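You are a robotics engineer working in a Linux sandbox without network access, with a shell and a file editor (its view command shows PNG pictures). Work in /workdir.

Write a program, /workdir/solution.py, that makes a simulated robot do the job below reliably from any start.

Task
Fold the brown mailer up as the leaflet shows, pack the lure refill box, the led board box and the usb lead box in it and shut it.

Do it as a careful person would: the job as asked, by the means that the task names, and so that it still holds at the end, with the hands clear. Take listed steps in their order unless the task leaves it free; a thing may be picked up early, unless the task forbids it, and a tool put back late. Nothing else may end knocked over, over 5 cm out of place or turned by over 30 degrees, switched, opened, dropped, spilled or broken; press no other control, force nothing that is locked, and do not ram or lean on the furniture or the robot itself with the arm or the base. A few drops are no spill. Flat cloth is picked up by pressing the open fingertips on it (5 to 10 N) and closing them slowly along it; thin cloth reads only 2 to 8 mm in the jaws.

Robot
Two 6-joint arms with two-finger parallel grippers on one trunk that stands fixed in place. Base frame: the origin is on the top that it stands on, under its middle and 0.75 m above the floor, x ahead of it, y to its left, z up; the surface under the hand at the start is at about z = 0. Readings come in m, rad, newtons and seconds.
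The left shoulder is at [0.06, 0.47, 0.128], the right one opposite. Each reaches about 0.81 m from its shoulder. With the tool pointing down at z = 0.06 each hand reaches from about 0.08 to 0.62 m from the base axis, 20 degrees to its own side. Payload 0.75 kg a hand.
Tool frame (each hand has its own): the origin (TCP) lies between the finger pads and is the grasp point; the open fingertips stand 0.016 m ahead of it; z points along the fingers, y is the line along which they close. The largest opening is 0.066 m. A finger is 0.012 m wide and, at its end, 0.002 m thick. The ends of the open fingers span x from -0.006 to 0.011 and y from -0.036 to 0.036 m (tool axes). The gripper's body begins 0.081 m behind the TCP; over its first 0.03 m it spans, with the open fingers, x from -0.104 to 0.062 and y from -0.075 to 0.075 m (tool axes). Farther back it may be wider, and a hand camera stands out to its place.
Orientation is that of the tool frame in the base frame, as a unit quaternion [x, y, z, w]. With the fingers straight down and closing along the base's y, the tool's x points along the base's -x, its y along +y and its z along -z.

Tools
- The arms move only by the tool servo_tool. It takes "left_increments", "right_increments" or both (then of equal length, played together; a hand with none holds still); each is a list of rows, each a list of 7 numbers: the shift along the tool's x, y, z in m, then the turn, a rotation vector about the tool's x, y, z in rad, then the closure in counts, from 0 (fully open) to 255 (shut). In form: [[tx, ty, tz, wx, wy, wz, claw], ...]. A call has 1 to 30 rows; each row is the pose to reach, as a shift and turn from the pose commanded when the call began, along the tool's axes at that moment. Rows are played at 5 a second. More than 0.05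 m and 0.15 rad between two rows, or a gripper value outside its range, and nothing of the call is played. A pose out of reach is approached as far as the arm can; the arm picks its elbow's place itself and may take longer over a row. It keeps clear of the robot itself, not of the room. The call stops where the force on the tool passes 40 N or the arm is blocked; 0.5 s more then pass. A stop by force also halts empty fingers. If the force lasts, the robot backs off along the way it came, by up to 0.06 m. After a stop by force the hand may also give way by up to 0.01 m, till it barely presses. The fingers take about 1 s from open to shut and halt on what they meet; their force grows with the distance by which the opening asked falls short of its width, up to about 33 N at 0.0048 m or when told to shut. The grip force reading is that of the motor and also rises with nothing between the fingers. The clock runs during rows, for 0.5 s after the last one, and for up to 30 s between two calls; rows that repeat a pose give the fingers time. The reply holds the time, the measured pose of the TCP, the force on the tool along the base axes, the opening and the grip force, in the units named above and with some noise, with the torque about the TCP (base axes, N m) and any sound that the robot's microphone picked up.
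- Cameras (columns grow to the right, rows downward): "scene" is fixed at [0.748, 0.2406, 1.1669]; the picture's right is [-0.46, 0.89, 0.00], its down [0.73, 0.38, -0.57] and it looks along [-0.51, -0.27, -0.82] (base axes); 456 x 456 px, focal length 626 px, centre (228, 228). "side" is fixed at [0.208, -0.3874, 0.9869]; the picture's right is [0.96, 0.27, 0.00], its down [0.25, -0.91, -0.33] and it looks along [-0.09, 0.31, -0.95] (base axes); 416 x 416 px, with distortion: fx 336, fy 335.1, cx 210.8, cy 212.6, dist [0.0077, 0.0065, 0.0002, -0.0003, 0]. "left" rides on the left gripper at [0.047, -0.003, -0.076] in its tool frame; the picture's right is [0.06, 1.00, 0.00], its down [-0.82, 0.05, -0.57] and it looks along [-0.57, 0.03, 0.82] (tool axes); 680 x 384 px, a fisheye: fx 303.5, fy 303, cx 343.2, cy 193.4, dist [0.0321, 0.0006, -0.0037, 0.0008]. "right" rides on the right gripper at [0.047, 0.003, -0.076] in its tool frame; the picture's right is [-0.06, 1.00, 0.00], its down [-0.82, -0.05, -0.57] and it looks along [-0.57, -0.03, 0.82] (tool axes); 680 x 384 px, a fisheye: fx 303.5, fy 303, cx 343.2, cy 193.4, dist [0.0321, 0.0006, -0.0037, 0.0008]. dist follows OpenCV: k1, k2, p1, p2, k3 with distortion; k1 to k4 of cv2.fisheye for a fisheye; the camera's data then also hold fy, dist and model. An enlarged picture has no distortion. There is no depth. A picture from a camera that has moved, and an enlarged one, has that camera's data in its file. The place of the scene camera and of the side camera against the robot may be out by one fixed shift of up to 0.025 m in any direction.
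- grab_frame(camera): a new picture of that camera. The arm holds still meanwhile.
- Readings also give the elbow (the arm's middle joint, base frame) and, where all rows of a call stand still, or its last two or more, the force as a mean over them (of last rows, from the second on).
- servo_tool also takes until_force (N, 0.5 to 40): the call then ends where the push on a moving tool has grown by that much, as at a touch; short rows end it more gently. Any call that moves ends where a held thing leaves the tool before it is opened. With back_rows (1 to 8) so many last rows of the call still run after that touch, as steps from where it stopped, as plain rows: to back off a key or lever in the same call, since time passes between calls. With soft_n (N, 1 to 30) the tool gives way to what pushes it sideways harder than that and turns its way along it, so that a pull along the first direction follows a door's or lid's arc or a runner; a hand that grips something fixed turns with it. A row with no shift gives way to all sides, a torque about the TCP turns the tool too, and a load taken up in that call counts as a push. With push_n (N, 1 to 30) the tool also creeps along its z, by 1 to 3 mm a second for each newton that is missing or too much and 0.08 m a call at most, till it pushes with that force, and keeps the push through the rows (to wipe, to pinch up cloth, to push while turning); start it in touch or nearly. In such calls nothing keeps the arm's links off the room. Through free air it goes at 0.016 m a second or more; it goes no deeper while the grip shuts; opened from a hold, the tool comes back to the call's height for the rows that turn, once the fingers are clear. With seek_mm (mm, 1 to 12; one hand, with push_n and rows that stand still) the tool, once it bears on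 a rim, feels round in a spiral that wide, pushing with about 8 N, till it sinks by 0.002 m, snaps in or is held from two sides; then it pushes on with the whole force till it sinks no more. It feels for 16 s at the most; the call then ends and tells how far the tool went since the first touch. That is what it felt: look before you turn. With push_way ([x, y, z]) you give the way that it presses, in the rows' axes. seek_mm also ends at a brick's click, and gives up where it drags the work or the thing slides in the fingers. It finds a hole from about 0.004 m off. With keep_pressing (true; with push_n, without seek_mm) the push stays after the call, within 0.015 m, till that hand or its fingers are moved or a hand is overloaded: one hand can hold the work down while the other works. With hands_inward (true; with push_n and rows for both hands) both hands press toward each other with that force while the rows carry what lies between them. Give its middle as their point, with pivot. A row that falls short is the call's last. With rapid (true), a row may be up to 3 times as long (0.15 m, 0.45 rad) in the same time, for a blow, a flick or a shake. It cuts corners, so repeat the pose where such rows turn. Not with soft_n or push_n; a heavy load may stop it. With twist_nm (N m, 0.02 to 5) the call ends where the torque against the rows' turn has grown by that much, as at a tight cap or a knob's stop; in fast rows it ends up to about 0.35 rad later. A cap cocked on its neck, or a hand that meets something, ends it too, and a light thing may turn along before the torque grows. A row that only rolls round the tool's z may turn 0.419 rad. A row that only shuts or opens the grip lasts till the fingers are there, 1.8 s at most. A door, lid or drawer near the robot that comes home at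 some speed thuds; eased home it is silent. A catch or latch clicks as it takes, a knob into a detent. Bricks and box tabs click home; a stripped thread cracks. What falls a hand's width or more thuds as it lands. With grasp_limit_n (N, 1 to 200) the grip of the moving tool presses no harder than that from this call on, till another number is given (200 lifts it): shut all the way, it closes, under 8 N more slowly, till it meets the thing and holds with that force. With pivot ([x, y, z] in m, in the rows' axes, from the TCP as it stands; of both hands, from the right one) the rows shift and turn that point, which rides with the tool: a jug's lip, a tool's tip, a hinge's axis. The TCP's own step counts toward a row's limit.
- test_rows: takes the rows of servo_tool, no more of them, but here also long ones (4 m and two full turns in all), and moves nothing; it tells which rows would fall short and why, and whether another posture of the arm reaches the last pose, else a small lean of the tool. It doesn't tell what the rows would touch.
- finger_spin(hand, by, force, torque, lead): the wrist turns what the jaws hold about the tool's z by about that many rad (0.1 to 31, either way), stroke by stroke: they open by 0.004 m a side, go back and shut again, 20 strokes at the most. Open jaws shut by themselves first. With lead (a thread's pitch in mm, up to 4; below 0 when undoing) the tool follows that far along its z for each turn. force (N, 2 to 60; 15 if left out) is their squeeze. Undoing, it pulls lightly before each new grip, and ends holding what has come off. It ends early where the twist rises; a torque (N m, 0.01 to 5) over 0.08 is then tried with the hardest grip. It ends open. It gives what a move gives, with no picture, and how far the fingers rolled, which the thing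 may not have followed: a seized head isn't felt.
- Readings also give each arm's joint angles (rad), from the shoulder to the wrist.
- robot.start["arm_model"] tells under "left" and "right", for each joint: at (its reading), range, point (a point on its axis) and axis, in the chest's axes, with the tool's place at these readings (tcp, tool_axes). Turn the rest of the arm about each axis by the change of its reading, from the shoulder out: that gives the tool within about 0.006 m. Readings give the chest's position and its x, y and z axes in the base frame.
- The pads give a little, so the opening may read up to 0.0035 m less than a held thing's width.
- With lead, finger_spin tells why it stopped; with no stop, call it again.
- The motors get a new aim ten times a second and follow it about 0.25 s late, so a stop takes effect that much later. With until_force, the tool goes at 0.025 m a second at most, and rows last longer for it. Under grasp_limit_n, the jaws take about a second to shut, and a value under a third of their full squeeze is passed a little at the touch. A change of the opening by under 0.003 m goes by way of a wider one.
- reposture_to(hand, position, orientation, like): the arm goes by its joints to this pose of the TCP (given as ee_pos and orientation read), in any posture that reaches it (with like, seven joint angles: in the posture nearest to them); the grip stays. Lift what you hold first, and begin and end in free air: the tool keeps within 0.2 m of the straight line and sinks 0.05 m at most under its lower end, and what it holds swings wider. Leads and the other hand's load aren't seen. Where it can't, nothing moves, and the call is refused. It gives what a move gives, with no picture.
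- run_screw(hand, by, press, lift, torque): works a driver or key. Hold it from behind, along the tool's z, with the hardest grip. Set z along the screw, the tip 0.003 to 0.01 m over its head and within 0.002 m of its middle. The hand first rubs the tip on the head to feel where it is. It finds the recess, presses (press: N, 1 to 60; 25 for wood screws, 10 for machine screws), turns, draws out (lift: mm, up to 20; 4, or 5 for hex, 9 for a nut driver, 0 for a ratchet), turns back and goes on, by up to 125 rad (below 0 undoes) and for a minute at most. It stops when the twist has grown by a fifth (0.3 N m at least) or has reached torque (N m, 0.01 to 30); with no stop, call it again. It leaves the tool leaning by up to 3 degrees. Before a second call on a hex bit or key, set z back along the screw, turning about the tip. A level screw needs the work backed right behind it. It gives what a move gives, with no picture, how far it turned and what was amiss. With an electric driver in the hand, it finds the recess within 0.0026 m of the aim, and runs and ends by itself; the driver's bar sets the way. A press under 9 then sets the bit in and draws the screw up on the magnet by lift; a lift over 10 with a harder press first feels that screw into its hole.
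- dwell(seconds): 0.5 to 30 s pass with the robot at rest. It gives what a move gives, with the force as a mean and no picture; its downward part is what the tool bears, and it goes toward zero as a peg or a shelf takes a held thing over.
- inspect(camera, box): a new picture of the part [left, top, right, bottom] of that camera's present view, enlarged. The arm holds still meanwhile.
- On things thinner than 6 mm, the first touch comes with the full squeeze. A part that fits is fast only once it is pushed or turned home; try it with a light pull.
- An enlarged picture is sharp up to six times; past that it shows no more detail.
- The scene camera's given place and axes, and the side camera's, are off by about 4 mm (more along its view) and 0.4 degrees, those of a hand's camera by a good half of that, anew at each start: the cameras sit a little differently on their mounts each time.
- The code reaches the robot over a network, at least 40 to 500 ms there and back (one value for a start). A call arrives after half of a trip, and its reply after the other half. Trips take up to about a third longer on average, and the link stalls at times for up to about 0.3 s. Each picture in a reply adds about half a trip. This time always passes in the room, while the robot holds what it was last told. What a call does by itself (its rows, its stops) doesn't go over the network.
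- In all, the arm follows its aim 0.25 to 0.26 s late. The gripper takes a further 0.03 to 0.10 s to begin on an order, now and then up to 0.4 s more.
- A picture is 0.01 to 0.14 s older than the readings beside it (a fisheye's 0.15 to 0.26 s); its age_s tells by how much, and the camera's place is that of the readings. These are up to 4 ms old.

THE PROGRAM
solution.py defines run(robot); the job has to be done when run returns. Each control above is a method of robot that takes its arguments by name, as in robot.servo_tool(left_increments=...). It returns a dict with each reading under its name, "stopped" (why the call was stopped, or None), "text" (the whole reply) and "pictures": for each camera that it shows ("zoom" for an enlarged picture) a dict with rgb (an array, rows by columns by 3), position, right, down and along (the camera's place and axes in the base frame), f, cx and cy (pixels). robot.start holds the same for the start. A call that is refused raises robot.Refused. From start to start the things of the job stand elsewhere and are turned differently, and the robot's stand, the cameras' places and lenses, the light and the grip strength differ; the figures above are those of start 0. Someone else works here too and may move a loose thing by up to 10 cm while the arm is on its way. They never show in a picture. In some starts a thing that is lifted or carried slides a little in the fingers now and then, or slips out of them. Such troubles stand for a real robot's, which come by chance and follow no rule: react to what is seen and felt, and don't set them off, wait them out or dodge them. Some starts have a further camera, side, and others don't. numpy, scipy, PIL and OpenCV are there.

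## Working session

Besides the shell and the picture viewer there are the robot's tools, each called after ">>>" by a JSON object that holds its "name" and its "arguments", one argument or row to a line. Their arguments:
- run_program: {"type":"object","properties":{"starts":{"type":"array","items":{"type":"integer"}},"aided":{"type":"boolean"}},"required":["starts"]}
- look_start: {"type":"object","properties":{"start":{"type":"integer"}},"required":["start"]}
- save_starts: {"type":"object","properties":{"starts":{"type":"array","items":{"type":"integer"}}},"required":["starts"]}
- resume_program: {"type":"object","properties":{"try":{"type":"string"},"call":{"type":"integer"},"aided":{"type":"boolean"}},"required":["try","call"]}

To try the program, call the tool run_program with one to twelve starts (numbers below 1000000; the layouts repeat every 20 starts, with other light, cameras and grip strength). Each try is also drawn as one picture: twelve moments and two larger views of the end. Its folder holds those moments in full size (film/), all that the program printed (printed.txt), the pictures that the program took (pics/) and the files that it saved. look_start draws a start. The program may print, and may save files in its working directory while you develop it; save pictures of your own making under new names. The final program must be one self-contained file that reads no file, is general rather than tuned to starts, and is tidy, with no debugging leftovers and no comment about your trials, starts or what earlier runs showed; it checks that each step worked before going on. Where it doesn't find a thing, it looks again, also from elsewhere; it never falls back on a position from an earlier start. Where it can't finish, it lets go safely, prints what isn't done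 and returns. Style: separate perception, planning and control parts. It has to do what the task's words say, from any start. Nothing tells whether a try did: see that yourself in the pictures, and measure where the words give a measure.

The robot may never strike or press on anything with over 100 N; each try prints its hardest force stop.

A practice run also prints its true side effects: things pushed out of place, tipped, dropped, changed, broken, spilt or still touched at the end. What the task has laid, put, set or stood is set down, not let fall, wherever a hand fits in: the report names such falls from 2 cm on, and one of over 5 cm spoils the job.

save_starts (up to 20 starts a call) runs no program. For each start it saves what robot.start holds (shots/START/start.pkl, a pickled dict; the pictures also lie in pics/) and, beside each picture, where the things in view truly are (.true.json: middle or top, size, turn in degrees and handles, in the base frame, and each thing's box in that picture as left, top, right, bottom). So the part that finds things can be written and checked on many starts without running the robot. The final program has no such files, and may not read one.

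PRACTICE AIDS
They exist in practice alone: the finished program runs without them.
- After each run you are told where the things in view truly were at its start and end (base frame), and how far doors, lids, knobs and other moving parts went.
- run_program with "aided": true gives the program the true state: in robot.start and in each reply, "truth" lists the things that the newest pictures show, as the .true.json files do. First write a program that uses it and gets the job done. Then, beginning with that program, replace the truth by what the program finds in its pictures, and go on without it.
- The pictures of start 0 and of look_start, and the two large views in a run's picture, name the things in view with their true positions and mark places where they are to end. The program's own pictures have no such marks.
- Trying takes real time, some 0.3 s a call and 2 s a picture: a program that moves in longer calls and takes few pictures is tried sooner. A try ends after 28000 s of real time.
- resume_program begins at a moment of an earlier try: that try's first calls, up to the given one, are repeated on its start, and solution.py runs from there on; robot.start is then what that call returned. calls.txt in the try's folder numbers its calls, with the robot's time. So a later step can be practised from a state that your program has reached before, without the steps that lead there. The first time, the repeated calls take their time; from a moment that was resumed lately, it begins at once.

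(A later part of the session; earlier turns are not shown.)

```bash
cd /workdir; cat src/d_vision.py
```

```text
# ======================================================================================
# Perception
# ======================================================================================

class View:
    """One picture with its lens and the pose that its camera is believed to have."""

    def __init__(self, picture, source=None, read_q=None):
        self.source, self.read_q = source, read_q
        self.rgb = picture["rgb"].astype(np.float32)
        self.focal = vec(picture["f"], picture.get("fy", picture["f"]))
        self.centre = vec(picture["cx"], picture["cy"]) - 0.5
        self.dist = picture.get("dist")
        self.fisheye = picture.get("model") == "fisheye"
        u, _, vt = np.linalg.svd(np.column_stack([picture[k] for k in ("right", "down", "along")]))
        self.pose = self.read_pose = pose(u @ vt, 1000 * np.asarray(picture["position"]))
        self.size = self.rgb.shape[1::-1]
        smooth = cv2.GaussianBlur(self.rgb, (0, 0), 0.8) + 8
        self.light = np.log(smooth.mean(2))
        self.brown = np.log(smooth[..., 0] / smooth[..., 2])
        self.green = np.log(smooth[..., 1] / np.sqrt(smooth[..., 0] * smooth[..., 2]))
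        self.usable = cv2.erode((smooth.max(2) > 22).astype(np.uint8), np.ones((5, 5)))

    def project(self, points, camera=None):
        p = apply(inverse(self.pose if camera is None else camera), points)
        if self.fisheye:
            r = np.hypot(p[..., 0], p[..., 1]) + 1e-9
            t = np.arctan2(r, p[..., 2])
            scale = t * np.polyval([*self.dist[::-1], 1], t * t) / r
        else:
            scale = 1 / np.maximum(p[..., 2], 1)
            if self.dist is not None:
                r2 = (p[..., 0] ** 2 + p[..., 1] ** 2) * scale ** 2
                scale = scale * (1 + self.dist[0] * r2 + self.dist[1] * r2 * r2)
        return self.centre + self.focal * p[..., :2] * scale[..., None]

    def rays(self, pixels):
        m = (np.asarray(pixels, float) - self.centre) / self.focal
        r = np.linalg.norm(m, axis=-1, keepdims=True) + 1e-9
        t = r
        for _ in range(4 if self.dist is not None else 0):
            t = r / np.polyval([*self.dist[:4 if self.fisheye else 2][::-1], 1], t * t)
        t = t if self.fisheye else np.arctan(t)
        return np.concatenate([m / r * np.sin(t), np.cos(t)], -1) @ self.pose[:3, :3].T

    def hide_robot(self, arms, own=None, border=4):
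        """Mark what the robot covers. arms holds a chain, joint angles, opening and whether it is loaded for each arm."""
        columns, rows = (np.arange(0, n, 4) + 1.5 for n in self.size)
        rays, eye = self.rays(np.stack(np.meshgrid(columns, rows), -1)), self.pose[:3, 3]
        covered = np.zeros(rays.shape[:2], bool)
        balls = [(POLE_LOW + share * (POLE_HIGH - POLE_LOW), POLE_RADIUS + 5) for share in np.linspace(0, 1, 36)]
        balls += [(25 * Z, FOOT_RADIUS + 6), (60 * Z, FOOT_RADIUS), (POLE_HIGH, 110)]
        for chain, q, opening, loaded in arms:
            balls += [(SHOULDERS[chain.side] * vec(1, 1, 0.6), BASE_RADIUS + 15)]
            balls += list(zip(chain.spheres(q), ARM_RADII)) * (chain.side != own)
            T = chain.tool(q)
            balls += [(apply(T, TIP * Z), 48)] * loaded
            pieces = slice(0, len(FINGERS) + 1 if chain.side == own else None)
            for normals, offsets in zip(PIECE_NORMALS[pieces] @ T[:3, :3].T, piece_offsets(opening)):
                slope = rays @ normals.T
                t = (offsets - normals @ (eye - T[:3, 3])) / (slope + 1e-12)
                covered |= np.where(slope < 0, t, 0).max(-1).clip(0) < np.where(slope > 0, t, np.inf).min(-1)
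        for centre, radius in balls:
            reach = np.linalg.norm(centre - eye)
            covered |= rays @ (centre - eye) > np.sqrt(max(reach ** 2 - radius ** 2, 0))
        covered = cv2.resize(covered.astype(np.uint8), self.size, interpolation=cv2.INTER_NEAREST)
        self.usable &= 1 - cv2.dilate(covered, np.ones((2 * border + 1,) * 2))

    @staticmethod
    def sample(layer, pixels, outside=0):
        grid = pixels.reshape(-1, pixels.shape[-2], 2).astype(np.float32)
        return cv2.remap(layer, grid, None, cv2.INTER_LINEAR, borderValue=outside).reshape(pixels.shape[:-1])


Edges = namedtuple("Edges", "panel point outward crease")


def make_edges(spacing=5.0):
    """Points along the cut edges and creases of the blank, and round its four slots."""
    rows = []

    def trace(index, a, b, outward):
        count = max(1, int(np.linalg.norm(b - a) / spacing))
        for share in (np.arange(count) + 0.5) / count:
            p = a + share * (b - a)
            joined = [i for i, other in enumerate(PANELS.values()) if other.beyond(p + 0.3 * outward) < 0]
            name = NAMES[index]
            notch = name == "front" and abs(p[0]) < 14 and p[1] < -100
            tab = name[0] == "inner" and abs(p[0]) > INNER_END - 1 and 16 < abs(p[1]) < 43
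            if not notch and not tab:
                rows.append((index, vec(*p, CARD / 2), vec(*outward, 0), bool(joined)))

    for index, panel in enumerate(PANELS.values()):
        for a, b, outward in zip(panel.outline, np.roll(panel.outline, -1, 0), panel.normals):
            trace(index, a, b, outward)
    return Edges(*map(np.array, zip(*rows)))


EDGES = make_edges()


def first_hit(frames, eye, targets):
    """Which panel each ray from the eye through a target meets first, and at what share of the way."""
    share = np.full(len(targets), np.inf)
    which = np.full(len(targets), -1)
    for index, name in enumerate(NAMES):
        back = inverse(frames[name])
        origin, ways = apply(back, eye), (targets - eye) @ back[:3, :3].T
        t = (CARD / 2 - origin[2]) / (ways[:, 2] + 1e-12)
        hit = (t > 0) & (t < share) & (PANELS[name].beyond(origin[:2] + t[:, None] * ways[:, :2]) < 0)
        share[hit], which[hit] = t[hit], index
    return which, share


Outline = namedtuple("Outline", "panel flat pixels across bare weight")


def outline_in(view, frames):
    """The edge points that should show in this view: against the surroundings (bare) or against other card.

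    Gives their panels, their places in the blank, their pixels, the outward normals in the picture,
    and weights that tell how surely each would be seen.
    """
    T = np.array([frames[name] for name in NAMES])
    R, eye = T[EDGES.panel, :3, :3], view.pose[:3, 3]
    points = np.einsum("nij,nj->ni", R, EDGES.point) + T[EDGES.panel, :3, 3]
    outward, normal = np.einsum("nij,nj->ni", R, EDGES.outward), R[:, :, 2]
    tangent = np.cross(outward, normal)
    away = unit(np.cross(tangent, points - eye))
    away *= np.sign(np.sum(away * outward, 1))[:, None]
    rim = np.sign(np.sum(away * normal, 1))[:, None] * CARD / 2
    points = points + rim * normal
    own, beside, beyond = first_hit(frames, eye, np.vstack([points + gap * away for gap in (-5, 0.8, 4)]))[0].reshape(3, -1)
    faces = scaled(np.sign(np.sum((eye - T[:, :3, 3]) * T[:, :3, 2], 1)), T[:, :3, 2])
    bare = (beside < 0) & (beyond < 0)
    shaded = (own == EDGES.panel) & (beyond >= 0) & (np.sum(faces[own] * faces[beyond], 1) < 0.8)
    pixels = view.project(points)
    along = view.project(points + tangent) - pixels
    weight = np.where(bare, 1, np.where(EDGES.crease, 0.15, 0.5)) * np.clip(np.linalg.norm(along, axis=1), 0.2, 1.5)
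    across = unit(np.column_stack([along[:, 1], -along[:, 0]]))
    across *= np.sign(np.sum(across * (view.project(points + away) - pixels), 1))[:, None]
    keep = (bare | shaded) & (view.sample(view.usable, pixels[None])[0] > 0)
    return Outline(*(part[keep] for part in (EDGES.panel, EDGES.point + rim * Z, pixels, across, bare, weight)))


def find_steps(view, outline, reach):
    """Along each normal, the offset and height of the likeliest step: off the card, or to card of another shade."""
    offsets = np.arange(-reach - 3, reach + 3.1, 0.5)
    line = outline.pixels[:, None] + offsets[:, None] * outline.across[:, None]
    brown, light = (ndimage.gaussian_filter1d(view.sample(layer, line, np.nan), 2.0, axis=1, order=1) * 6.5
                    for layer in (view.brown, view.light))
    step = np.where(outline.bare[:, None], -brown, 0.7 * np.abs(light) - np.abs(brown))
    clear = ndimage.minimum_filter1d(view.sample(view.usable, line), 9, axis=1) > 0
    step = np.where(clear & np.isfinite(step), step, 0)[:, 5:-5]
    offsets = offsets[5:-5]
    peak = np.zeros_like(step, bool)
    peak[:, 1:-1] = (step[:, 1:-1] >= step[:, :-2]) & (step[:, 1:-1] > step[:, 2:])
    peak[:, 1:-1] &= (step[:, :-2] > 0) & (step[:, 2:] > 0)
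    best = np.argmax(np.where(peak, np.minimum(step, 0.25), 0) * np.exp(-0.5 * (offsets / reach) ** 2), 1)
    best = np.clip(best, 1, len(offsets) - 2)
    rows = np.arange(len(best))
    before, at, after = step[rows, best - 1], step[rows, best], step[rows, best + 1]
    fine = 0.25 * (before - after) / np.minimum(before - 2 * at + after, -1e-9)
    return offsets[best] + np.clip(fine, -0.25, 0.25), np.where(peak[rows, best], at, 0)


class Fit(namedtuple("Fit", "x covariance met due")):
    """Parameters and their covariance; for each panel, how much of its edges was met and how much was due."""

    @property
    def share(self):
        return self.met.sum() / max(self.due.sum(), 1)

    @property
    def merit(self):
        return self.met.sum() - 0.5 * self.due.sum()


def fit_outline(views, unpack, spread, reaches, start):
    """Find the parameters for which the mailer's edges lie on those in the views.

    unpack turns parameters into a Mailer and one camera pose per view; spread is their prior deviation from zero.
    """
    x = start.copy()

    def misses(params):
        mailer, cameras = unpack(params)
        T = np.array(list(mailer.frames().values()))
        return np.concatenate([
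            np.sum((view.project(np.einsum("nij,nj->ni", T[seen.panel, :3, :3], seen.flat) + T[seen.panel, :3, 3], camera)
                    - seen.pixels) * seen.across, 1) / (slack * np.where(seen.bare, 1, 1.8))
            for view, camera, seen, slack in zip(views, cameras, matches, slacks)])

    for reach in reaches:
        mailer, cameras = unpack(x)
        frames, matches, due = mailer.frames(), [], []
        for view, camera in zip(views, cameras):
            view.pose = camera
            outline = outline_in(view, frames)
            offset, height = find_steps(view, outline, reach) if len(outline.panel) else (np.zeros(0),) * 2
            seen = outline._replace(pixels=outline.pixels + offset[:, None] * outline.across)
            matches.append(Outline(*(part[height > 0.06] for part in seen)))
            due.append(outline)
        slacks = [max(1, 0.7 * view.focal[0] / np.linalg.norm(view.pose[:3, 3] - mailer.place[:3, 3])) for view in views]
        miss = misses(x)
        J = np.column_stack([(misses(x + d) - miss) / 1e-3 for d in np.diag(1e-3 * spread)])
        step = np.zeros(len(x))
        for scale in np.geomspace(reach, max(reach / 4, 0.8), 5):
            weight = 1 / (1 + ((miss + J @ step) / scale) ** 2) ** 2 / max(reach / 3, 1.0) ** 2
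            information = J.T @ (weight[:, None] * J) + np.eye(len(x))
            step = -np.linalg.solve(information, J.T @ (weight * miss) + x / spread)
        x = x + step * spread

    def tally(outlines, counted):
        panels, weights = np.hstack([(outline.panel, outline.weight) for outline in outlines])
        return np.bincount(panels.astype(int), weights * counted, len(NAMES))

    return Fit(x, np.linalg.inv(information) * np.outer(spread, spread), tally(matches, np.abs(miss + J @ step) < 1.5), tally(due, 1))


def agreement(views, mailer, cameras, blur):
    """A quick measure of how well the mailer's silhouette parts card from other things, to within so many pixels."""
    frames, total = mailer.frames(), 0
    for view, camera in zip(views, cameras):
        view.pose = camera
        outline = outline_in(view, frames)
        if outline.bare.any():
            sides = (outline.pixels[:, None] + blur * vec(-0.8, -0.3, 0.3, 0.8)[:, None] * outline.across[:, None])[outline.bare]
            steps = view.sample(view.brown, sides) @ vec(1, 1, -1, -1) / 2
            total += np.sum((np.clip(steps, -0.25, 0.25) - 0.03) * view.sample(view.usable, sides).min(1))
    return total


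def fit_best(views, unpack, spread, starts, reach, enough=lambda fit: fit.share > 0.85):
    """The best of fit_outline from these starts; ends early with one that is good enough."""
    best = None
    for start in starts:
        fit = fit_outline(views, unpack, spread, [*np.geomspace(reach, 3, 5), 2.5], start)
        best = fit if best is None or fit.merit > best.merit + 3 else best
        if enough(best):
            break
    for view, camera in zip(views, unpack(best.x)[1]):
        view.pose = camera
    return best


def likely_starts(views, unpack, spread, count, reach):
    """Zero, and then the likeliest few of many draws from the prior."""
    yield 0 * spread
    draws = np.random.default_rng(0).normal(0, spread, (count, len(spread)))
    yield from sorted(draws, key=lambda x: -agreement(views, *unpack(x), reach))[:3]


class Sight(namedtuple("Sight", "mailer share doubts")):
    def doubtful(self, creases):
        return [name for name in creases if self.doubts[name] > 9]


def measure(views, expected, before):
    """Fit the mailer's place and folds to the views; it is as expected, as it was before, or somewhere between.

    The doubts tell for each crease by how many degrees its angle may be off.
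    """
    angles, earlier = (vec(*(mailer.folds[name] for name in CREASES)) for mailer in (expected, before))
    back = inverse(expected.place) @ before.place
    change = np.concatenate([back[:2, 3], [heading(back)], earlier - angles, np.zeros(2 * len(views))])
    spread = np.concatenate([[5, 5, 0.03], 0.003 + 0.02 * np.minimum(10 * np.abs(angles), 1 + np.abs(angles)), np.full(2 * len(views), 0.002)])
    spread += np.minimum(0.3 * np.abs(change), 3 * spread + 0.2)
    cameras, cuts = [view.pose for view in views], [3, 3 + len(CREASES)]

    def unpack(x):
        shift, bends, pans = np.split(x, cuts)
        return (expected.moved(expected.place @ planar(*shift)).folded(dict(zip(CREASES, np.maximum(angles + bends, rad(-22))))),
                [camera @ pose(turn([*pan, 0])) for camera, pan in zip(cameras, pans.reshape(-1, 2))])

    def missed(fit):
        return (fit.met < 0.45 * fit.due - 4)[1:]

    def search(starts):
        return fit_best(views, unpack, spread, starts, 18, lambda fit: fit.share > 0.75 and not missed(fit).any())

    fit = search([share * change for share in (0, 0.4, 1)[:3 if change.any() else 1]])
    for crease in np.flatnonzero(missed(fit))[:2] if fit.share > 0.6 else ():
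        spread[3 + crease] = 0.6
        turns = rad(np.arange(-5, 125, 20)) - angles[crease] - fit.x[3 + crease]
        fit = search([fit.x + angle * np.eye(len(spread))[3 + crease] for angle in [0, *sorted(turns, key=abs)]])
    deviations = np.degrees(np.sqrt(np.split(np.diag(fit.covariance), cuts)[1]))
    mailer = unpack(fit.x)[0]
    mailer = mailer.folded({name: 0.0 for name in CREASES if abs(mailer.folds[name]) < rad(2.5)})
    return Sight(mailer, fit.share, dict(zip(CREASES, np.where(missed(fit), 90, 3 * deviations))))


# ---- Calibration of arms and cameras against the flat blank ----

Sighting = namedtuple("Sighting", "source read_q read_pose relative weights")
TIP_CORNERS = np.array([(7.6, -33.3, TIP), (7.6, 33.3, TIP)])
FIXED_SPREAD = vec(12, 12, 12, .006, .006, .006)
SIGHTING_NOISE = vec(.4, .4, .4, .0012, .0012, .0012)


def find_tips(view, mount):
    """The pixels of the far corners of the open fingertips in a hand camera's view."""
    found = []
    for expected, inward in zip(view.project(TIP_CORNERS, mount), (1, -1)):
        window = expected + np.stack(np.meshgrid(*[np.arange(-22, 22, 0.25)] * 2), -1)
        grey = view.sample(view.rgb.mean(2), window)
        finger = np.percentile(grey, 6)
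        level = min((finger + np.percentile(grey, 65)) / 2, 1.5 * finger + 15)
        _, regions = cv2.connectedComponents((grey < level).astype(np.uint8))
        dark = window[regions == np.bincount(regions[grey <= finger]).argmax()]
        found.append(dark[np.argsort(dark @ vec(inward, -1))[-6:]].mean(0))
    return np.array(found)


class Calibration:
    """The errors of both arms and of the fixed cameras, as far as the sightings tell them."""

    SPREADS = {"left": Chain.SPREAD, "right": Chain.SPREAD, "scene": FIXED_SPREAD, "side": FIXED_SPREAD}

    def __init__(self):
        self.errors = {source: 0 * spread for source, spread in self.SPREADS.items()}
        self.sightings = []
        self.lenses, self.tips = {}, {side: [] for side in SHOULDERS}

    def camera(self, shot, errors=None):
        errors = (errors or self.errors)[shot.source]
        if shot.source in SHOULDERS:
            return Chain(shot.source, errors).camera(shot.read_q, shot.read_pose)
        return nudged(shot.read_pose, errors)

    def count(self, source):
        return sum(sighting.source == source for sighting in self.sightings)

    def sight(self, view, blank):
        """Fit one view of the flat blank and keep what it tells; gives the fit."""
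        guess, rough = self.camera(view), self.count(view.source) < 3
        spread = vec(10, 10, 10, .07, .07, .07) * (1 if rough else 0.5)
        if view.source in SHOULDERS:
            reach, mount = 30, inverse(Chain(view.source).tool(view.read_q)) @ view.read_pose
            self.lenses[view.source] = view, mount
            self.tips[view.source].append(find_tips(view, mount))
        else:
            reach, spread = 16, vec(12, 12, 12, .012, .012, .012)

        def unpack(x):
            return blank, [nudged(guess, x)]

        fit = fit_best([view], unpack, spread, likely_starts([view], unpack, spread, 200 if rough else 40, reach), reach)
        if fit.share > 0.7 and fit.met.sum() > 50:
            weights = np.linalg.cholesky(np.linalg.inv(fit.covariance + np.diag(SIGHTING_NOISE ** 2))).T
            self.sightings.append(Sighting(view.source, view.read_q, view.read_pose, inverse(blank.place) @ view.pose, weights))
        return fit

    def solve(self, blank):
        """Adjust all errors and the blank's place to the sightings; gives the blank."""
        spread = np.concatenate([*self.SPREADS.values(), [20, 20, 0.05]])
        cuts = np.cumsum([len(s) for s in self.SPREADS.values()])

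        def unpack(z):
            *errors, (x, y, yaw) = np.split(z * spread, cuts)
            return dict(zip(self.SPREADS, errors)), nudged(blank.place, vec(x, y, 0, 0, 0, yaw))

        def misses(z):
            errors, place = unpack(z)
            blanks = [s.weights @ difference(self.camera(s, errors), place @ s.relative) for s in self.sightings]
            tips = [2 * (view.project(TIP_CORNERS, nudged(mount, errors[side][12:])) - np.median(self.tips[side], 0)).ravel()
                    for side, (view, mount) in self.lenses.items()]
            return np.concatenate([z, *blanks, *tips])

        start = np.concatenate([*self.errors.values(), np.zeros(3)]) / spread
        self.errors, place = unpack(optimize.least_squares(misses, start, loss="soft_l1", f_scale=3, max_nfev=8).x)
        return blank.moved(place)


# ---- The things on the table, found by pairs of spots that differ in a known way ----

Pattern = namedtuple("Pattern", "layer high low facing", defaults=(Z,))
Parcel = namedtuple("Parcel", "name size tint")
Found = namedtuple("Found", "score place")

BOARD_SIZE, LEAFLET_SIZE, LEAFLET_RUN = vec(130, 280, 12), vec(420, 193, 265), 134.0
PARCELS = [Parcel("lure refill box", vec(46, 75, 16), vec(-0.25, 0.97)),
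           Parcel("led board box", vec(50, 70, 16), vec(-0.65, -0.76)),
           Parcel("usb lead box", vec(42, 80, 17), vec(-0.99, 0.12))]


def contrast(view, pattern, places):
    """For each place, from -1 to 1, how much the pattern's high spots exceed its low spots in the view."""
    layer = np.where(view.usable > 0, pattern.layer(view), np.nan).astype(np.float32)
    spots, scores = np.vstack([pattern.high, pattern.low]).astype(np.float32), []
    for part in np.array_split(places.astype(np.float32), len(places) // 2000 + 1):
        points = (part[:, :3, :3].reshape(-1, 3) @ spots.T).reshape(len(part), 3, -1).swapaxes(1, 2) + part[:, None, :3, 3]
        high, low = np.split(view.sample(layer, view.project(points), np.nan), 2, 1)
        scores.append(np.nansum(np.clip((high - low) / 0.22, -1, 1) - 0.4, 1) / (0.6 * len(pattern.high)))
    faced = np.sum(places[:, :3, :3] @ pattern.facing * unit(view.pose[:3, 3] - places[:, :3, 3]), 1) > 0.15
    return np.maximum(np.concatenate(scores), 0) * faced


def place_grid(xs, ys, degrees):
    x, y, yaw = (grid.ravel() for grid in np.meshgrid(xs, ys, rad(degrees)))
    return stack_poses(spin(2, yaw), np.column_stack([x, y, 0 * x]))


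def best_place(views, pattern_for, places, stride, swivel):
    """The place, among these and near the best of them, at which the views show the pattern best."""
    patterns, rng = [pattern_for(view) for view in views], np.random.default_rng(0)
    for kept, share in ((40, 0.5), (12, 0.3), (8, 0.15), (8, 0)):
        scores = sum(contrast(view, pattern, places) for view, pattern in zip(views, patterns) if len(pattern.high))
        best = np.argsort(-scores)[:kept]
        if not share:
            steps = np.array([difference(places[best[0]], place) for place in places[best]])
            alike = np.linalg.norm(steps * vec(1, 1, 1, 0, 0, 100), axis=1) < 3 * stride
            return Found(scores[best[0]], nudged(places[best[0]], np.median(steps[alike], 0)))
        x, y, yaw = rng.normal(0, share, (3, 40, 1)) * (np.arange(40) > 0)[:, None]
        places = (places[best] @ stack_poses(spin(2, yaw * rad(swivel)), stride * np.stack([x, y, 0 * x], -1))).reshape(-1, 4, 4)


def rim_spots(half, gap, height, count):
    """Spots that lie so far outside a rectangle (inside if negative), so many to a side."""
    shares = (np.arange(count) + 0.5) / count * 2 - 1
    return np.array([(*spot, height) for s in (-1, 1) for share in shares
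                     for spot in ((s * (half[0] + gap), share * half[1]), (share * half[0], s * (half[1] + gap)))])


def beyond_blank(xy):
    return np.min([panel.beyond(xy) for panel in PANELS.values()], 0)


def find_blank(views):
    outside = EDGES.point + 16 * EDGES.outward
    rim = np.flatnonzero(beyond_blank(outside[:, :2]) > 12)[::7]
    pattern = Pattern(lambda view: view.brown, (EDGES.point - 14 * EDGES.outward)[rim], outside[rim])
    places = place_grid(np.arange(-100, 500, 22), np.arange(-400, 401, 22), np.arange(0, 360, 7.5))
    return best_place(views, lambda view: pattern, places, 22, 7.5)


def relocate(views, mailer):
    """The mailer, folded as it is, moved to where in the neighbourhood its silhouette shows best."""
    frames = mailer.frames()

    def silhouette(view):
        outline, eye = outline_in(view, frames), view.pose[:3, 3]
        rim = np.flatnonzero(outline.bare)[::5]
        reach = np.linalg.norm(mailer.place[:3, 3] - eye)
        depths = vec(*(np.linalg.norm(apply(frames[NAMES[outline.panel[i]]], outline.flat[i]) - eye) for i in rim))
        spots = [eye + scaled(depths, view.rays((outline.pixels + gap * view.focal / reach * outline.across)[rim])) for gap in (-10, 10)]
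        return Pattern(lambda view: view.brown, *(apply(inverse(mailer.place), side) for side in spots))

    places = mailer.place @ place_grid(*[np.arange(-120, 121, 15)] * 2, np.arange(-42, 43, 7))
    return mailer.moved(best_place(views, silhouette, places, 15, 7).place)


def find_board(views, blank):
    """The spares board is browner than the table round it and than the boxes along its middle."""
    half, top = BOARD_SIZE[:2] / 2, BOARD_SIZE[2]
    boxes = np.array([(0, y, top + 16) for y in (-88, 0, 88) for _ in (-1, 1)])
    between = np.array([(x, y, top) for y in (-88, 0, 88) for x in (-54, 54)])
    pattern = Pattern(lambda view: view.brown, np.vstack([rim_spots(half - 8, -2, top, 4), between, between]),
                      np.vstack([rim_spots(half - 8, 26, 3, 4), boxes - 8 * Y, boxes + 8 * Y]))
    places = place_grid(np.arange(-200, 600, 14), np.arange(-500, 501, 14), np.arange(0, 180, 7.5))
    places = places[beyond_blank(apply(inverse(blank.place), places[:, :3, 3])[:, :2]) > 50]
    return best_place(views, lambda view: pattern, places, 14, 7.5)


def find_leaflet(views, blank):
    """The leaflet's pictures are darker and browner than the paper round them; it is turned toward the blank."""
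    slope = unit(vec(0, LEAFLET_RUN, LEAFLET_SIZE[2]))
    pictures = [(u, 40, 76, 42) for u in (-100, 100)] * 2 + [(u, 130, 54, 44) for u in (-150, -50, 50)]
    pictures += [(u, 218, 50, 44) for u in (-150, -50, 50, 150)]
    spots = [[(u, h), (u + du, max(h + dh, 3))] for u, h, wide, high in pictures for du, dh in ((-wide, 0), (wide, 0), (0, high), (0, -high))]
    spots += [[(50, 130), (u, 130)] for u in (130, 170)]
    ink, paper = np.moveaxis(np.array(spots) @ np.array([X, slope]) - LEAFLET_SIZE[1] / 2 * Y, 1, 0)
    pattern = Pattern(lambda view: 0.7 * view.brown - 0.4 * view.light, ink, paper, np.cross(X, slope))
    places = place_grid(np.arange(-650, 850, 22), np.arange(-750, 751, 22), np.arange(0, 360, 7.5))
    way = blank.place[:3, 3] - places[:, :3, 3]
    apart = np.linalg.norm(way, axis=1)
    places = places[(apart > 200) & (apart < 750) & (np.sum(way * places[:, :3, 1], 1) < -0.6 * apart)]
    return best_place(views, lambda view: pattern, places, 22, 7.5)


def find_parcel(views, parcel, near, reach, support):
    """A small box within reach of a pose: first by its colour, then by its rim. support tells what height it stands at."""
    half, top = parcel.size[:2] / 2, parcel.size[2]

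    def tint(view):
        return np.dstack([view.brown - np.median(view.brown), 2 * (view.green - np.median(view.green))])

    @functools.cache
    def colour(view):
        return 0.22 * ramp(tint(view) @ parcel.tint - 1.3 * np.abs(tint(view) @ (parcel.tint[::-1] * (1, -1))), 0.03, 0.2)

    @functools.cache
    def printed(view):
        white = view.light - np.median(view.light) - 2 * np.maximum(tint(view)[..., 0] + 0.05, 0)
        return np.maximum(colour(view), 0.22 * ramp(white, 0.03, 0.3))

    def spots(gaps, height):
        return np.vstack([rim_spots(half - 3, 3 + gap, height, 5) for gap in gaps])

    def rim(view):
        outside, eye = spots((1.5, 3, 5, 8), top), apply(inverse(found.place), view.pose[:3, 3])
        outward = np.sign(outside[:, :2]) * (np.abs(outside[:, :2]) > half)
        outside[np.sum((eye - outside)[:, :2] * outward, 1) > 0, 2] = 0
        return Pattern(printed, spots((-1.5, -3, -5, -8), top), outside)

    def round_about(place, reach, stride, degrees):
        places = planar(*place[:2, 3], heading(place)) @ place_grid(*[np.arange(-reach, reach + 1, stride)] * 2, degrees)
        places[:, 2, 3] = support(places)
        return places

    blob = Pattern(colour, np.vstack([rim_spots(vec(gap, gap), 3, top, 2) for gap in (4, 8, 12)]), rim_spots(vec(36, 36), 26, top, 6))
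    rough = best_place(views, lambda view: blob, round_about(near, reach, 8, [0]), 8, 0)
    whole = Pattern(printed, spots((-4, -9), top), spots((9, 15), top / 2))
    found = best_place(views, lambda view: whole, round_about(rough.place, 28, 4, np.arange(0, 180, 7.5)), 4, 7.5)
    found = best_place(views, rim, round_about(found.place, 10, 2, np.arange(-15, 16, 3)), 2, 3)
    return Found(min(2 * rough.score, found.score), found.place)
```

```bash
cd /workdir; cat src/g_bench.py src/h_job.py
```

```text
RAISED = vec(0, -0.6, 1.6, 0, 2.05, 0)
CREDIBLE, SPOTTED = 0.7, 0.5


class Bench:
    """Moves the arms about safely and looks at things; holds what is known of the scene.

    mailer is the mailer as it should be now, and seen as it was last measured; level is how high it is filled.
    """

    def __init__(self, robot):
        self.robot, self.driver = robot, Driver(robot)
        self.arms = self.driver.arms
        self.calibration, self.room, self.mailer, self.seen = Calibration(), None, None, None
        self.firsts = {name: View(picture, name, self.arms[name].read_q if name in SHOULDERS else None)
                       for name, picture in robot.start["pictures"].items()}
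        self.fixed = [name for name in self.firsts if name not in SHOULDERS]
        self.first_hands = [arm.tool[:3, 3] for arm in self.arms.values()]
        self.level = CARD
        self.rng = np.random.default_rng(1)

    @property
    def chains(self):
        return {side: arm.chain for side, arm in self.arms.items()}

    @property
    def shape(self):
        return Shape(self.mailer.folds)

    @property
    def card(self):
        return card_points(self.mailer.frames())

    # ---- Travelling ----

    def surroundings(self, side, other_at=None):
        other = self.arms[OTHER[side]]
        q, opening = other_at or (other.q, other.opening)
        return Surroundings(self.arms[side].chain, self.room, self.card, Body(other.chain, q[None], opening))

    def routes(self, goals, order, clearance):
        """Waypoints for the arms if they go to their goals (posture and opening) in this order, or None."""
        ways = {}
        for side in order:
            arm, (goal, opening) = self.arms[side], goals[side]
            around = self.surroundings(side, goals[OTHER[side]] if ways else None)
            ways[side] = around.route(arm.wanted, goal, (arm.grip, opening), clearance + 22 * arm.loaded)
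            if ways[side] is None:
                return None
        return ways

    def travel(self, goals, clearances=(25, 8)):
        """Bring one arm or both to their goals; tells whether there was a way."""
        options = itertools.product(clearances, itertools.permutations(goals))
        ways = next(filter(None, (self.routes(goals, order, clearance) for clearance, order in options)), None)
        for side, waypoints in (ways or {}).items():
            if not self.driver.swing(side, waypoints, goals[side][1]):
                self.back_off(side)
                return False
        return ways is not None

    def back_off(self, side, opening=None):
        """Draw a hand back along its fingers and a little up."""
        arm = self.arms[side]
        tool, opening = arm.tool, arm.opening if opening is None else opening
        drawn = nudged(tool, vec(*(10 * Z - 45 * tool[:3, 2]), 0, 0, 0))
        self.driver.follow(side, [Key(tool, opening), Key(drawn if joint_room(arm.chain.joints(drawn)) > -0.1 else tool, opening)])

    def parked(self, side):
        """The arm drawn up high, out of the scene camera's way and with its own camera toward the mailer."""
        chain, middle = self.arms[side].chain, self.mailer.place[:3, 3]
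        way, swerves = middle - SHOULDERS[side], vec(0, -0.5, 0.5, -1, 1)
        q = RAISED + np.outer(np.clip(np.arctan2(way[1], way[0]) + swerves, -2.1, 2.1), np.eye(6)[0])
        way = middle - chain.tool(q)[:, :3, 3]
        q[:, 5] = wrap(q[:, 0] - np.arctan2(way[:, 1], way[:, 0]))
        eye = self.calibration.camera(self.firsts["scene"])[:3, 3]
        balls = np.concatenate([chain.spheres(q), (chain.tool(q) @ vec((0, 0, -40, 1), (0, 0, -120, 1)).T)[:, :3].swapaxes(1, 2)], 1) - eye
        misses = np.linalg.norm(np.cross(balls[:, :, None], unit(self.card[::25] - eye)), axis=-1)
        return q[np.argmin(np.mean(misses.min(1) < 75, 1) + 0.06 * np.abs(swerves))]

    def is_parked(self, side):
        arm = self.arms[side]
        return np.abs(arm.wanted - self.parked(side)).max() < 0.3 and arm.grip == OPEN

    def park(self, *sides):
        for _ in range(3):
            goals = {side: (self.parked(side), OPEN) for side in sides if not self.is_parked(side)}
            if not goals or self.travel(goals):
                return
            for side in goals:
                self.back_off(side)
        raise Trouble("an arm finds no way out")

    # ---- Looking ----

    def pixels(self, source, points):
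        """Where the points would now lie in a camera's whole picture, and that picture's size."""
        whole = self.firsts[source]
        camera = whole.pose
        if source in SHOULDERS:
            camera = self.arms[source].tool @ inverse(Chain(source).tool(whole.read_q)) @ whole.read_pose
        return whole.project(points, camera), vec(*whole.size)

    def shoot(self, source, points=None):
        """A view from a camera; enlarged round the points, if any are given and they leave room for that."""
        pixels, size = self.pixels(source, np.zeros((1, 3)) if points is None else points)
        low, high = pixels.min(0), pixels.max(0)
        half = max(0.56 * (high - low).max(), 40)
        if points is None or half > 0.55 * size.min():
            picture = self.robot.grab_frame(camera=source)["pictures"][source]
        else:
            half = min(half, size.min() / 2)
            middle = np.clip((low + high) / 2, half, size - half)
            box = [int(v) for v in (*(middle - half), *(middle + half))]
            picture = self.robot.inspect(camera=source, box=box)["pictures"]["zoom"]
        view = View(picture, source, self.arms[source].read_q if source in SHOULDERS else None)
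        view.pose = self.calibration.camera(view)
        view.hide_robot([(arm.chain, arm.q, arm.opening, arm.loaded) for arm in self.arms.values()], source)
        return view

    def glance(self, sources, *creases):
        """Measure the mailer with these cameras as the arms stand; tells whether it and the creases were made out."""
        sight = measure([self.shoot(source, self.card) for source in sources], self.mailer, self.seen)
        if sight.share < CREDIBLE or sight.doubtful(creases):
            return False
        self.mailer = self.seen = sight.mailer
        return True

    def make_out(self, views):
        """The best fit to the views: of the mailer as expected or as it was before, on its floor or tipped, there or moved far."""
        def guesses():
            shapes = [self.mailer] if self.mailer is self.seen else [self.mailer, self.seen]
            shapes += [shape.folded({"tipped": not shape.folds.get("tipped")}) for shape in shapes if 0 < shape.folds["back"] < rad(65)]
            yield self.mailer, self.seen
            yield from ((shape, shape) for shape in shapes if shape.folds.get("tipped") != self.mailer.folds.get("tipped"))
            for shape in shapes if best.share < 0.7 else ():
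                found = relocate(views, shape)
                yield found, self.seen.moved(found.place) if shape is self.mailer else found
            yield best.mailer, best.mailer

        best = None
        for guess in guesses():
            best = max(filter(None, (best, measure(views, *guess))), key=lambda sight: sight.share)
            if best.share >= 0.85:
                break
        return best

    def observe(self, *creases):
        """Measure the mailer with the arms out of the way, and from elsewhere till the creases are certain."""
        self.park(*SHOULDERS)
        views = [self.shoot(source, self.card) for source in ("scene", *SHOULDERS)]
        for attempt in range(5):
            sight = self.make_out(views)
            if sight.share >= CREDIBLE:
                self.mailer = sight.mailer
                if not sight.doubtful(creases) or attempt >= 2:
                    self.seen = self.mailer
                    return
            points = self.card[CARD_PANELS == NAMES.index((sight.doubtful(creases) or ["floor"])[0])]
            views.append(self.peer(points, [view.pose[:3, 3] for view in views], self.card))
        raise Trouble("the mailer cannot be made out")

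    def peer(self, points, eyes, framed):
        """A hand camera's view of the points, from a free place that shows them and is far from the eyes used so far."""
        options = []
        for side, chain in self.chains.items():
            q = viewpoints(chain, points.mean(0), (260, 380), (0, 60), 300, self.rng)[:25]
            for posture in q[self.surroundings(side).gaps(q, OPEN) > 50] if len(q) else ():
                eye = apply(chain.tool(posture), CAMERA_AT)
                shown = np.mean(first_hit(self.mailer.frames(), eye, points)[1] > 0.98)
                options.append((shown * min(cdist([eye], eyes).min(), 250), side, posture))
        for _, side, posture in sorted(options, key=lambda option: -option[0])[:4]:
            if self.travel({side: (posture, OPEN)}, (25,)):
                view = self.shoot(side, framed)
                self.park(side)
                return view
        raise Trouble("no hand can get a better look")

    def is_inside(self, places):
        return box_gap(apply(inverse(self.mailer.place), places[..., :3, 3])[..., :2], vec(OUTER_X, BACK_Y)) < 0

    def support(self, places):
        """The height of what a small box would stand on at these places."""
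        on_board = box_gap(apply(inverse(self.room.board), places[..., :3, 3])[..., :2], BOARD_SIZE[:2] / 2) < 0
        return np.where(self.is_inside(places), self.level, BOARD_SIZE[2] * on_board)

    def locate(self, parcel, near):
        """The place of a small box; the search widens round a pose, with ever more views."""
        region = near[:3, 3] * vec(1, 1, 0) + rim_spots(vec(130, 130), 0, 20, 3)
        views = [self.shoot(source, region) for source in self.fixed]
        for attempt, reach in enumerate((130, 200, 200, 300, 300)):
            if attempt == 1:
                self.park(*SHOULDERS)
                views = [self.shoot(source) for source in self.firsts]
            elif attempt:
                views.append(self.peer(region, [view.pose[:3, 3] for view in views], None))
            found = find_parcel(views, parcel, near, reach, self.support)
            if found.score > SPOTTED:
                return found.place
        raise Trouble(f"the {parcel.name} is not to be found")

    # ---- Getting to know the scene ----

    def survey(self):
        """Draw the arms up, find blank, board and leaflet, and calibrate arms and cameras against the blank."""
        for side, arm in self.arms.items():
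            self.driver.swing(side, [np.append(arm.q[0], RAISED[1:])], OPEN)
        for _ in range(3):
            views = [self.shoot(source) for source in self.fixed]
            self.mailer = self.seen = Mailer(self.search(views, find_blank, "the mailer's blank"))
            for side in SHOULDERS:
                self.driver.swing(side, [self.parked(side)], OPEN)
                views.append(self.shoot(side))
            self.furnish(views)
            if self.calibrate():
                for view in views:
                    view.pose = self.calibration.camera(view)
                return self.furnish(views)
        raise Trouble("the cameras cannot be calibrated against the blank")

    def search(self, views, finder, what):
        """The place of a thing; while the views don't show it, the raised hands look round and add more."""
        for waist, side in [*itertools.product((0, 0.9, -0.9, 1.9, -1.9), SHOULDERS), (None, None)]:
            found = finder(views)
            if found.score > (0.6 if side else 0.4):
                return found.place
            if side:
                inward = -np.sign(SHOULDERS[side][1])
                self.driver.swing(side, [np.append(np.clip(inward + waist, -2.15, 2.15), RAISED[1:])], OPEN)
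                views.append(self.shoot(side))
        raise Trouble(f"{what} is not to be found")

    def furnish(self, views):
        board = self.search(views, functools.partial(find_board, blank=self.mailer), "the board")
        leaflet = self.search(views, functools.partial(find_leaflet, blank=self.mailer), "the leaflet")
        self.room = Room(self.mailer.place, board, leaflet, self.first_hands)

    def calibrate(self):
        """Look at the flat blank from many postures; tells whether all went well and the blank lay still."""
        def use(view):
            self.calibration.sight(view, self.mailer)
            self.mailer = self.seen = self.calibration.solve(self.mailer)
            for name, arm in self.arms.items():
                arm.chain = Chain(name, self.calibration.errors[name])

        self.calibration = Calibration()
        for source in self.fixed:
            use(self.shoot(source, self.card))
        for side, arm in self.arms.items():
            visited = []
            while self.calibration.count(side) < 7 and len(visited) < self.calibration.count(side) + 5:
                visited.append(self.fresh_viewpoint(side, visited))
                if self.travel({side: (visited[-1], OPEN)}, (25,)):
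                    use(self.shoot(side))
            self.park(side)
        before = self.mailer
        return min(map(self.calibration.count, SHOULDERS)) == 7 and self.glance(self.fixed) and before.offset(self.mailer) < 5

    def fresh_viewpoint(self, side, visited):
        """A free posture that shows the blank and differs most from the visited ones."""
        chain, around = self.arms[side].chain, self.surroundings(side)
        targets = apply(self.mailer.place, self.rng.uniform((-70, -20, 0), (70, 110, 0), (3000, 3)))
        farthest = 300 if visited else 380
        q = viewpoints(chain, targets, (farthest - 110, farthest), (0, 55), len(targets), self.rng)
        scale = vec(3, 2, 2, 1.5, 1.5, 0.7)
        novelty = cdist(q * scale, np.array(visited) * scale).min(1) if visited else -np.abs(q - self.parked(side)).sum(1)
        for candidate in q[np.argsort(-np.minimum(novelty, 2.2) - 0.2 * self.rng.random(len(q)))]:
            if around.gaps(candidate[None], OPEN)[0] > 55:
                return candidate
        raise Trouble(f"the {side} hand cannot get a look at the blank")


# ======================================================================================
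# The job
# ======================================================================================

COMFORTABLE = 2.0


class Job(Bench):
    """Plans each move, plays it, and looks whether it worked."""

    def __init__(self, robot):
        super().__init__(robot)
        self.agenda = Agenda()

    def prepare(self, moves):
        """One of the moves and a plan for it; where all are awkward or impossible, the mailer is slid first."""
        for slid in range(6):
            best, steps = None, []
            for move in moves:
                steps.append(move.step(self.shape))
                plan = steps[-1].choose(self.chains, self.room, self.mailer.place)
                if plan and plan.cost < COMFORTABLE + 0.5 * slid:
                    return move, plan
                if plan and (best is None or plan.cost < best[1].cost):
                    best = move, plan
            if slid == 5:
                break
            slides = Slides(self.shape, self.mailer.place, self.chains, self.room)
            way = next(filter(None, (slides.toward(step, best[1].cost - 0.4 if best else np.inf) for step in steps)), None)
            if way is None:
                break
            self.slide(*way)
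        if best is None:
            raise Trouble(f"the arms cannot get at the mailer to {' '.join(map(str, moves[0].name))}")
        return best

    def hover(self, *choices):
        """Bring the hands to where their strokes begin and look; tells whether the mailer is still as planned for."""
        planned = self.mailer
        goals = {choice.side: (choice.joints[0], choice.strokes.openings[0]) for choice in choices}
        self.park(*(SHOULDERS.keys() - goals.keys()))
        if not self.travel(goals, (25,)):
            self.park(*goals)
            if not self.travel(goals):
                self.observe()
                return False
        eyes = [OTHER[side] if self.arms[side].loaded else side for side in goals]
        if not self.glance(eyes) and not self.glance([*eyes, *self.fixed]):
            self.observe()
            if planned.offset(self.mailer) > 12 or not self.travel(goals):
                return False
        return planned.offset(self.mailer) < 12

    def play(self, choice, *legs, stride=9.0, **options):
        keys = choice.keys(self.mailer.place, *legs)
        return not keys or self.driver.follow(choice.side, keys, stride, **options)

    def take(self, choice):
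        """From hovering to the first touch and the grip; a pinch has to feel the card."""
        arm = self.arms[choice.side]
        limit, *_ = choice.strokes.grip
        stages = [["set"], ["grip"]] if limit < 200 else [["set", "grip"]]
        return (self.play(choice, "hover", "near", hold=1) and all(self.play(choice, *legs) for legs in stages[:-1])
                and self.play(choice, *stages[-1], hold=1, grasp_limit_n=limit) and (arm.grip != CARD or 0.3 < arm.opening < 8))

    def let_go(self, choice):
        if not self.play(choice, "back", "open", "leave") and not self.play(choice, "open", "leave"):
            self.back_off(choice.side, choice.strokes.openings[-1])

    def slide(self, grip, places):
        """Take hold of the mailer and slide it through the places."""
        if not self.hover(grip):
            return
        arm = self.arms[grip.side]
        if self.take(grip):
            keys = [grip.keys(pose(p=Z) @ place, "grip")[0] for place in places]
            self.driver.follow(grip.side, keys, 16)
            reached = places[np.argmin([np.abs(difference(key.tool, arm.tool)) @ vec(1, 1, 1, 100, 100, 100) for key in keys])]
            self.mailer = self.mailer.moved(reached)
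            self.seen = self.seen.moved(blend(reached, places[0], 0.4 * arm.push.any()))
        self.let_go(grip)
        self.check([grip.side], "front")

    def check(self, sides, crease):
        if not self.glance([*sides, "scene"], crease):
            self.observe(crease)

    def latch(self, work):
        """Squeeze a rolled wall and work it up and down till its tabs are heard to click home."""
        for attempt in range(3):
            if attempt:
                self.play(work, "ease", hold=1)
            self.play(work, "clamp", hold=3)
            self.play(work, "latch", hold=1)
            if "click" in self.driver.heard:
                return

    def stroke(self, work, hold):
        """Play a stroke, with the other hand holding the mailer if need be; tells whether nothing stopped it."""
        def holder(leg, **options):
            return hold is None or self.play(hold, leg, **options)

        strokes = work.strokes
        if not ((hold is None or self.take(hold)) and holder("rock", stride=6, hold=2) and self.take(work)
                and holder("down", stride=6) and holder("shift") and self.play(work, "raise")
                and self.play(work, "fold", hold=2 + 5 * min(strokes.wait, 1), grasp_limit_n=strokes.grip[1])):
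            return False
        if work.keys(self.mailer.place, "finish"):
            self.let_go(hold)
            self.mailer, hold = Mailer(self.mailer.place, strokes.shape_after("fold").folds), self.park(hold.side)
            if not self.play(work, "finish", stride=6, hold=3):
                return False
            self.latch(work)
        if strokes.wait > 1:
            self.robot.dwell(seconds=strokes.wait - 1)
        self.let_go(work)
        if hold:
            self.let_go(hold)
        return True

    def carry_out(self, moves):
        """Make one of the moves and measure what came of it; gives the move."""
        for _ in range(4):
            move, (_, work, hold) = self.prepare(moves)
            choices = [work] if hold is None else [hold, work]
            if not self.hover(*choices):
                continue
            if self.stroke(work, hold):
                for arm in self.arms.values():
                    arm.boldness = 1.0
            else:
                for choice in choices[::-1]:
                    self.back_off(choice.side, max(self.arms[choice.side].opening, choice.strokes.openings[-1]))
            self.mailer = Mailer(self.mailer.place, work.strokes.shape_after("leave").folds)
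            self.check([choice.side for choice in choices], move.crease)
            return move
        raise Trouble("the hands cannot get to the mailer")

    def work_off(self, due):
        """Make moves till none is due."""
        while moves := due(self.shape):
            if self.agenda.tries[moves[0].name] >= 18:
                raise Trouble(f"it does not work to {' '.join(map(str, moves[0].name))}")
            self.driver.heard = ""
            self.agenda.note(self.carry_out(moves), self.driver.heard)

    # ---- Packing ----

    def fetch(self, parcel, pick, planned):
        """Look at the box once more from above and lift it; gives where it stood, or None if it is not in the hand."""
        side, arm = pick.side, self.arms[pick.side]
        self.park(OTHER[side])
        if not self.travel({side: (pick.joints[0], OPEN)}):
            return None
        found = find_parcel([self.shoot(side)], parcel, planned, 24, self.support)
        place = min((found.place, found.place @ planar(0, 0, np.pi)), key=lambda place: np.abs(place - planned).sum())
        if found.score < SPOTTED or joint_room(arm.chain.joints(pick.keys(place, "set")[0].tool)) < -0.05:
            return None
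        self.driver.follow(side, pick.keys(place, "hover", "near"), hold=1)
        if self.driver.follow(side, pick.keys(place, "set"), 8, hold=1):
            self.driver.follow(side, pick.keys(place, "grip"), hold=3, grasp_limit_n=pick.strokes.grip[0])
            arm.loaded = abs(arm.opening + 1.5 - parcel.size[0]) < 8
        if not arm.loaded:
            self.back_off(side, OPEN)
            return None
        self.driver.follow(side, pick.keys(place, "leave"))
        return place

    def set_down(self, side, down, opened):
        self.driver.follow(side, down, 8, hold=1)
        self.arms[side].loaded = False
        self.driver.follow(side, opened, 14)

    def put_back(self, pick, place):
        if self.travel({pick.side: (pick.joints[0], OPEN)}):
            self.set_down(pick.side, pick.keys(place, "grip"), pick.keys(place, "set") + pick.keys(place, "hover"))

    def stow(self, step):
        """Carry the box that is in the hand to the mailer and set it down in it; tells whether that could be done."""
        for _ in range(3):
            plan = step.choose(self.chains, self.room, self.mailer.place)
            if plan and self.hover(plan.work):
                put, place = plan.work, self.mailer.place
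                self.set_down(put.side, put.keys(place, "hover", "near", "set"), put.keys(place, "open", "leave"))
                return True
        return False

    def pack(self, parcel):
        """Put a box into the mailer, on top of those that are there."""
        near = self.room.board
        for _ in range(6):
            near = self.locate(parcel, near)
            if self.is_inside(near):
                return
            pick, near, step = packing(self.shape, parcel, self.level, near, self.chains, self.room)
            self.prepare([Move(("pack", parcel.name), None, lambda shape: step)])
            try:
                place = self.fetch(parcel, pick, near)
                if place is not None:
                    if self.stow(step):
                        self.level += parcel.size[2]
                        return
                    self.put_back(pick, place)
            except Slipped:
                near = self.arms[pick.side].tool
                self.back_off(pick.side, OPEN)
        raise Trouble(f"the {parcel.name} cannot be packed")
```

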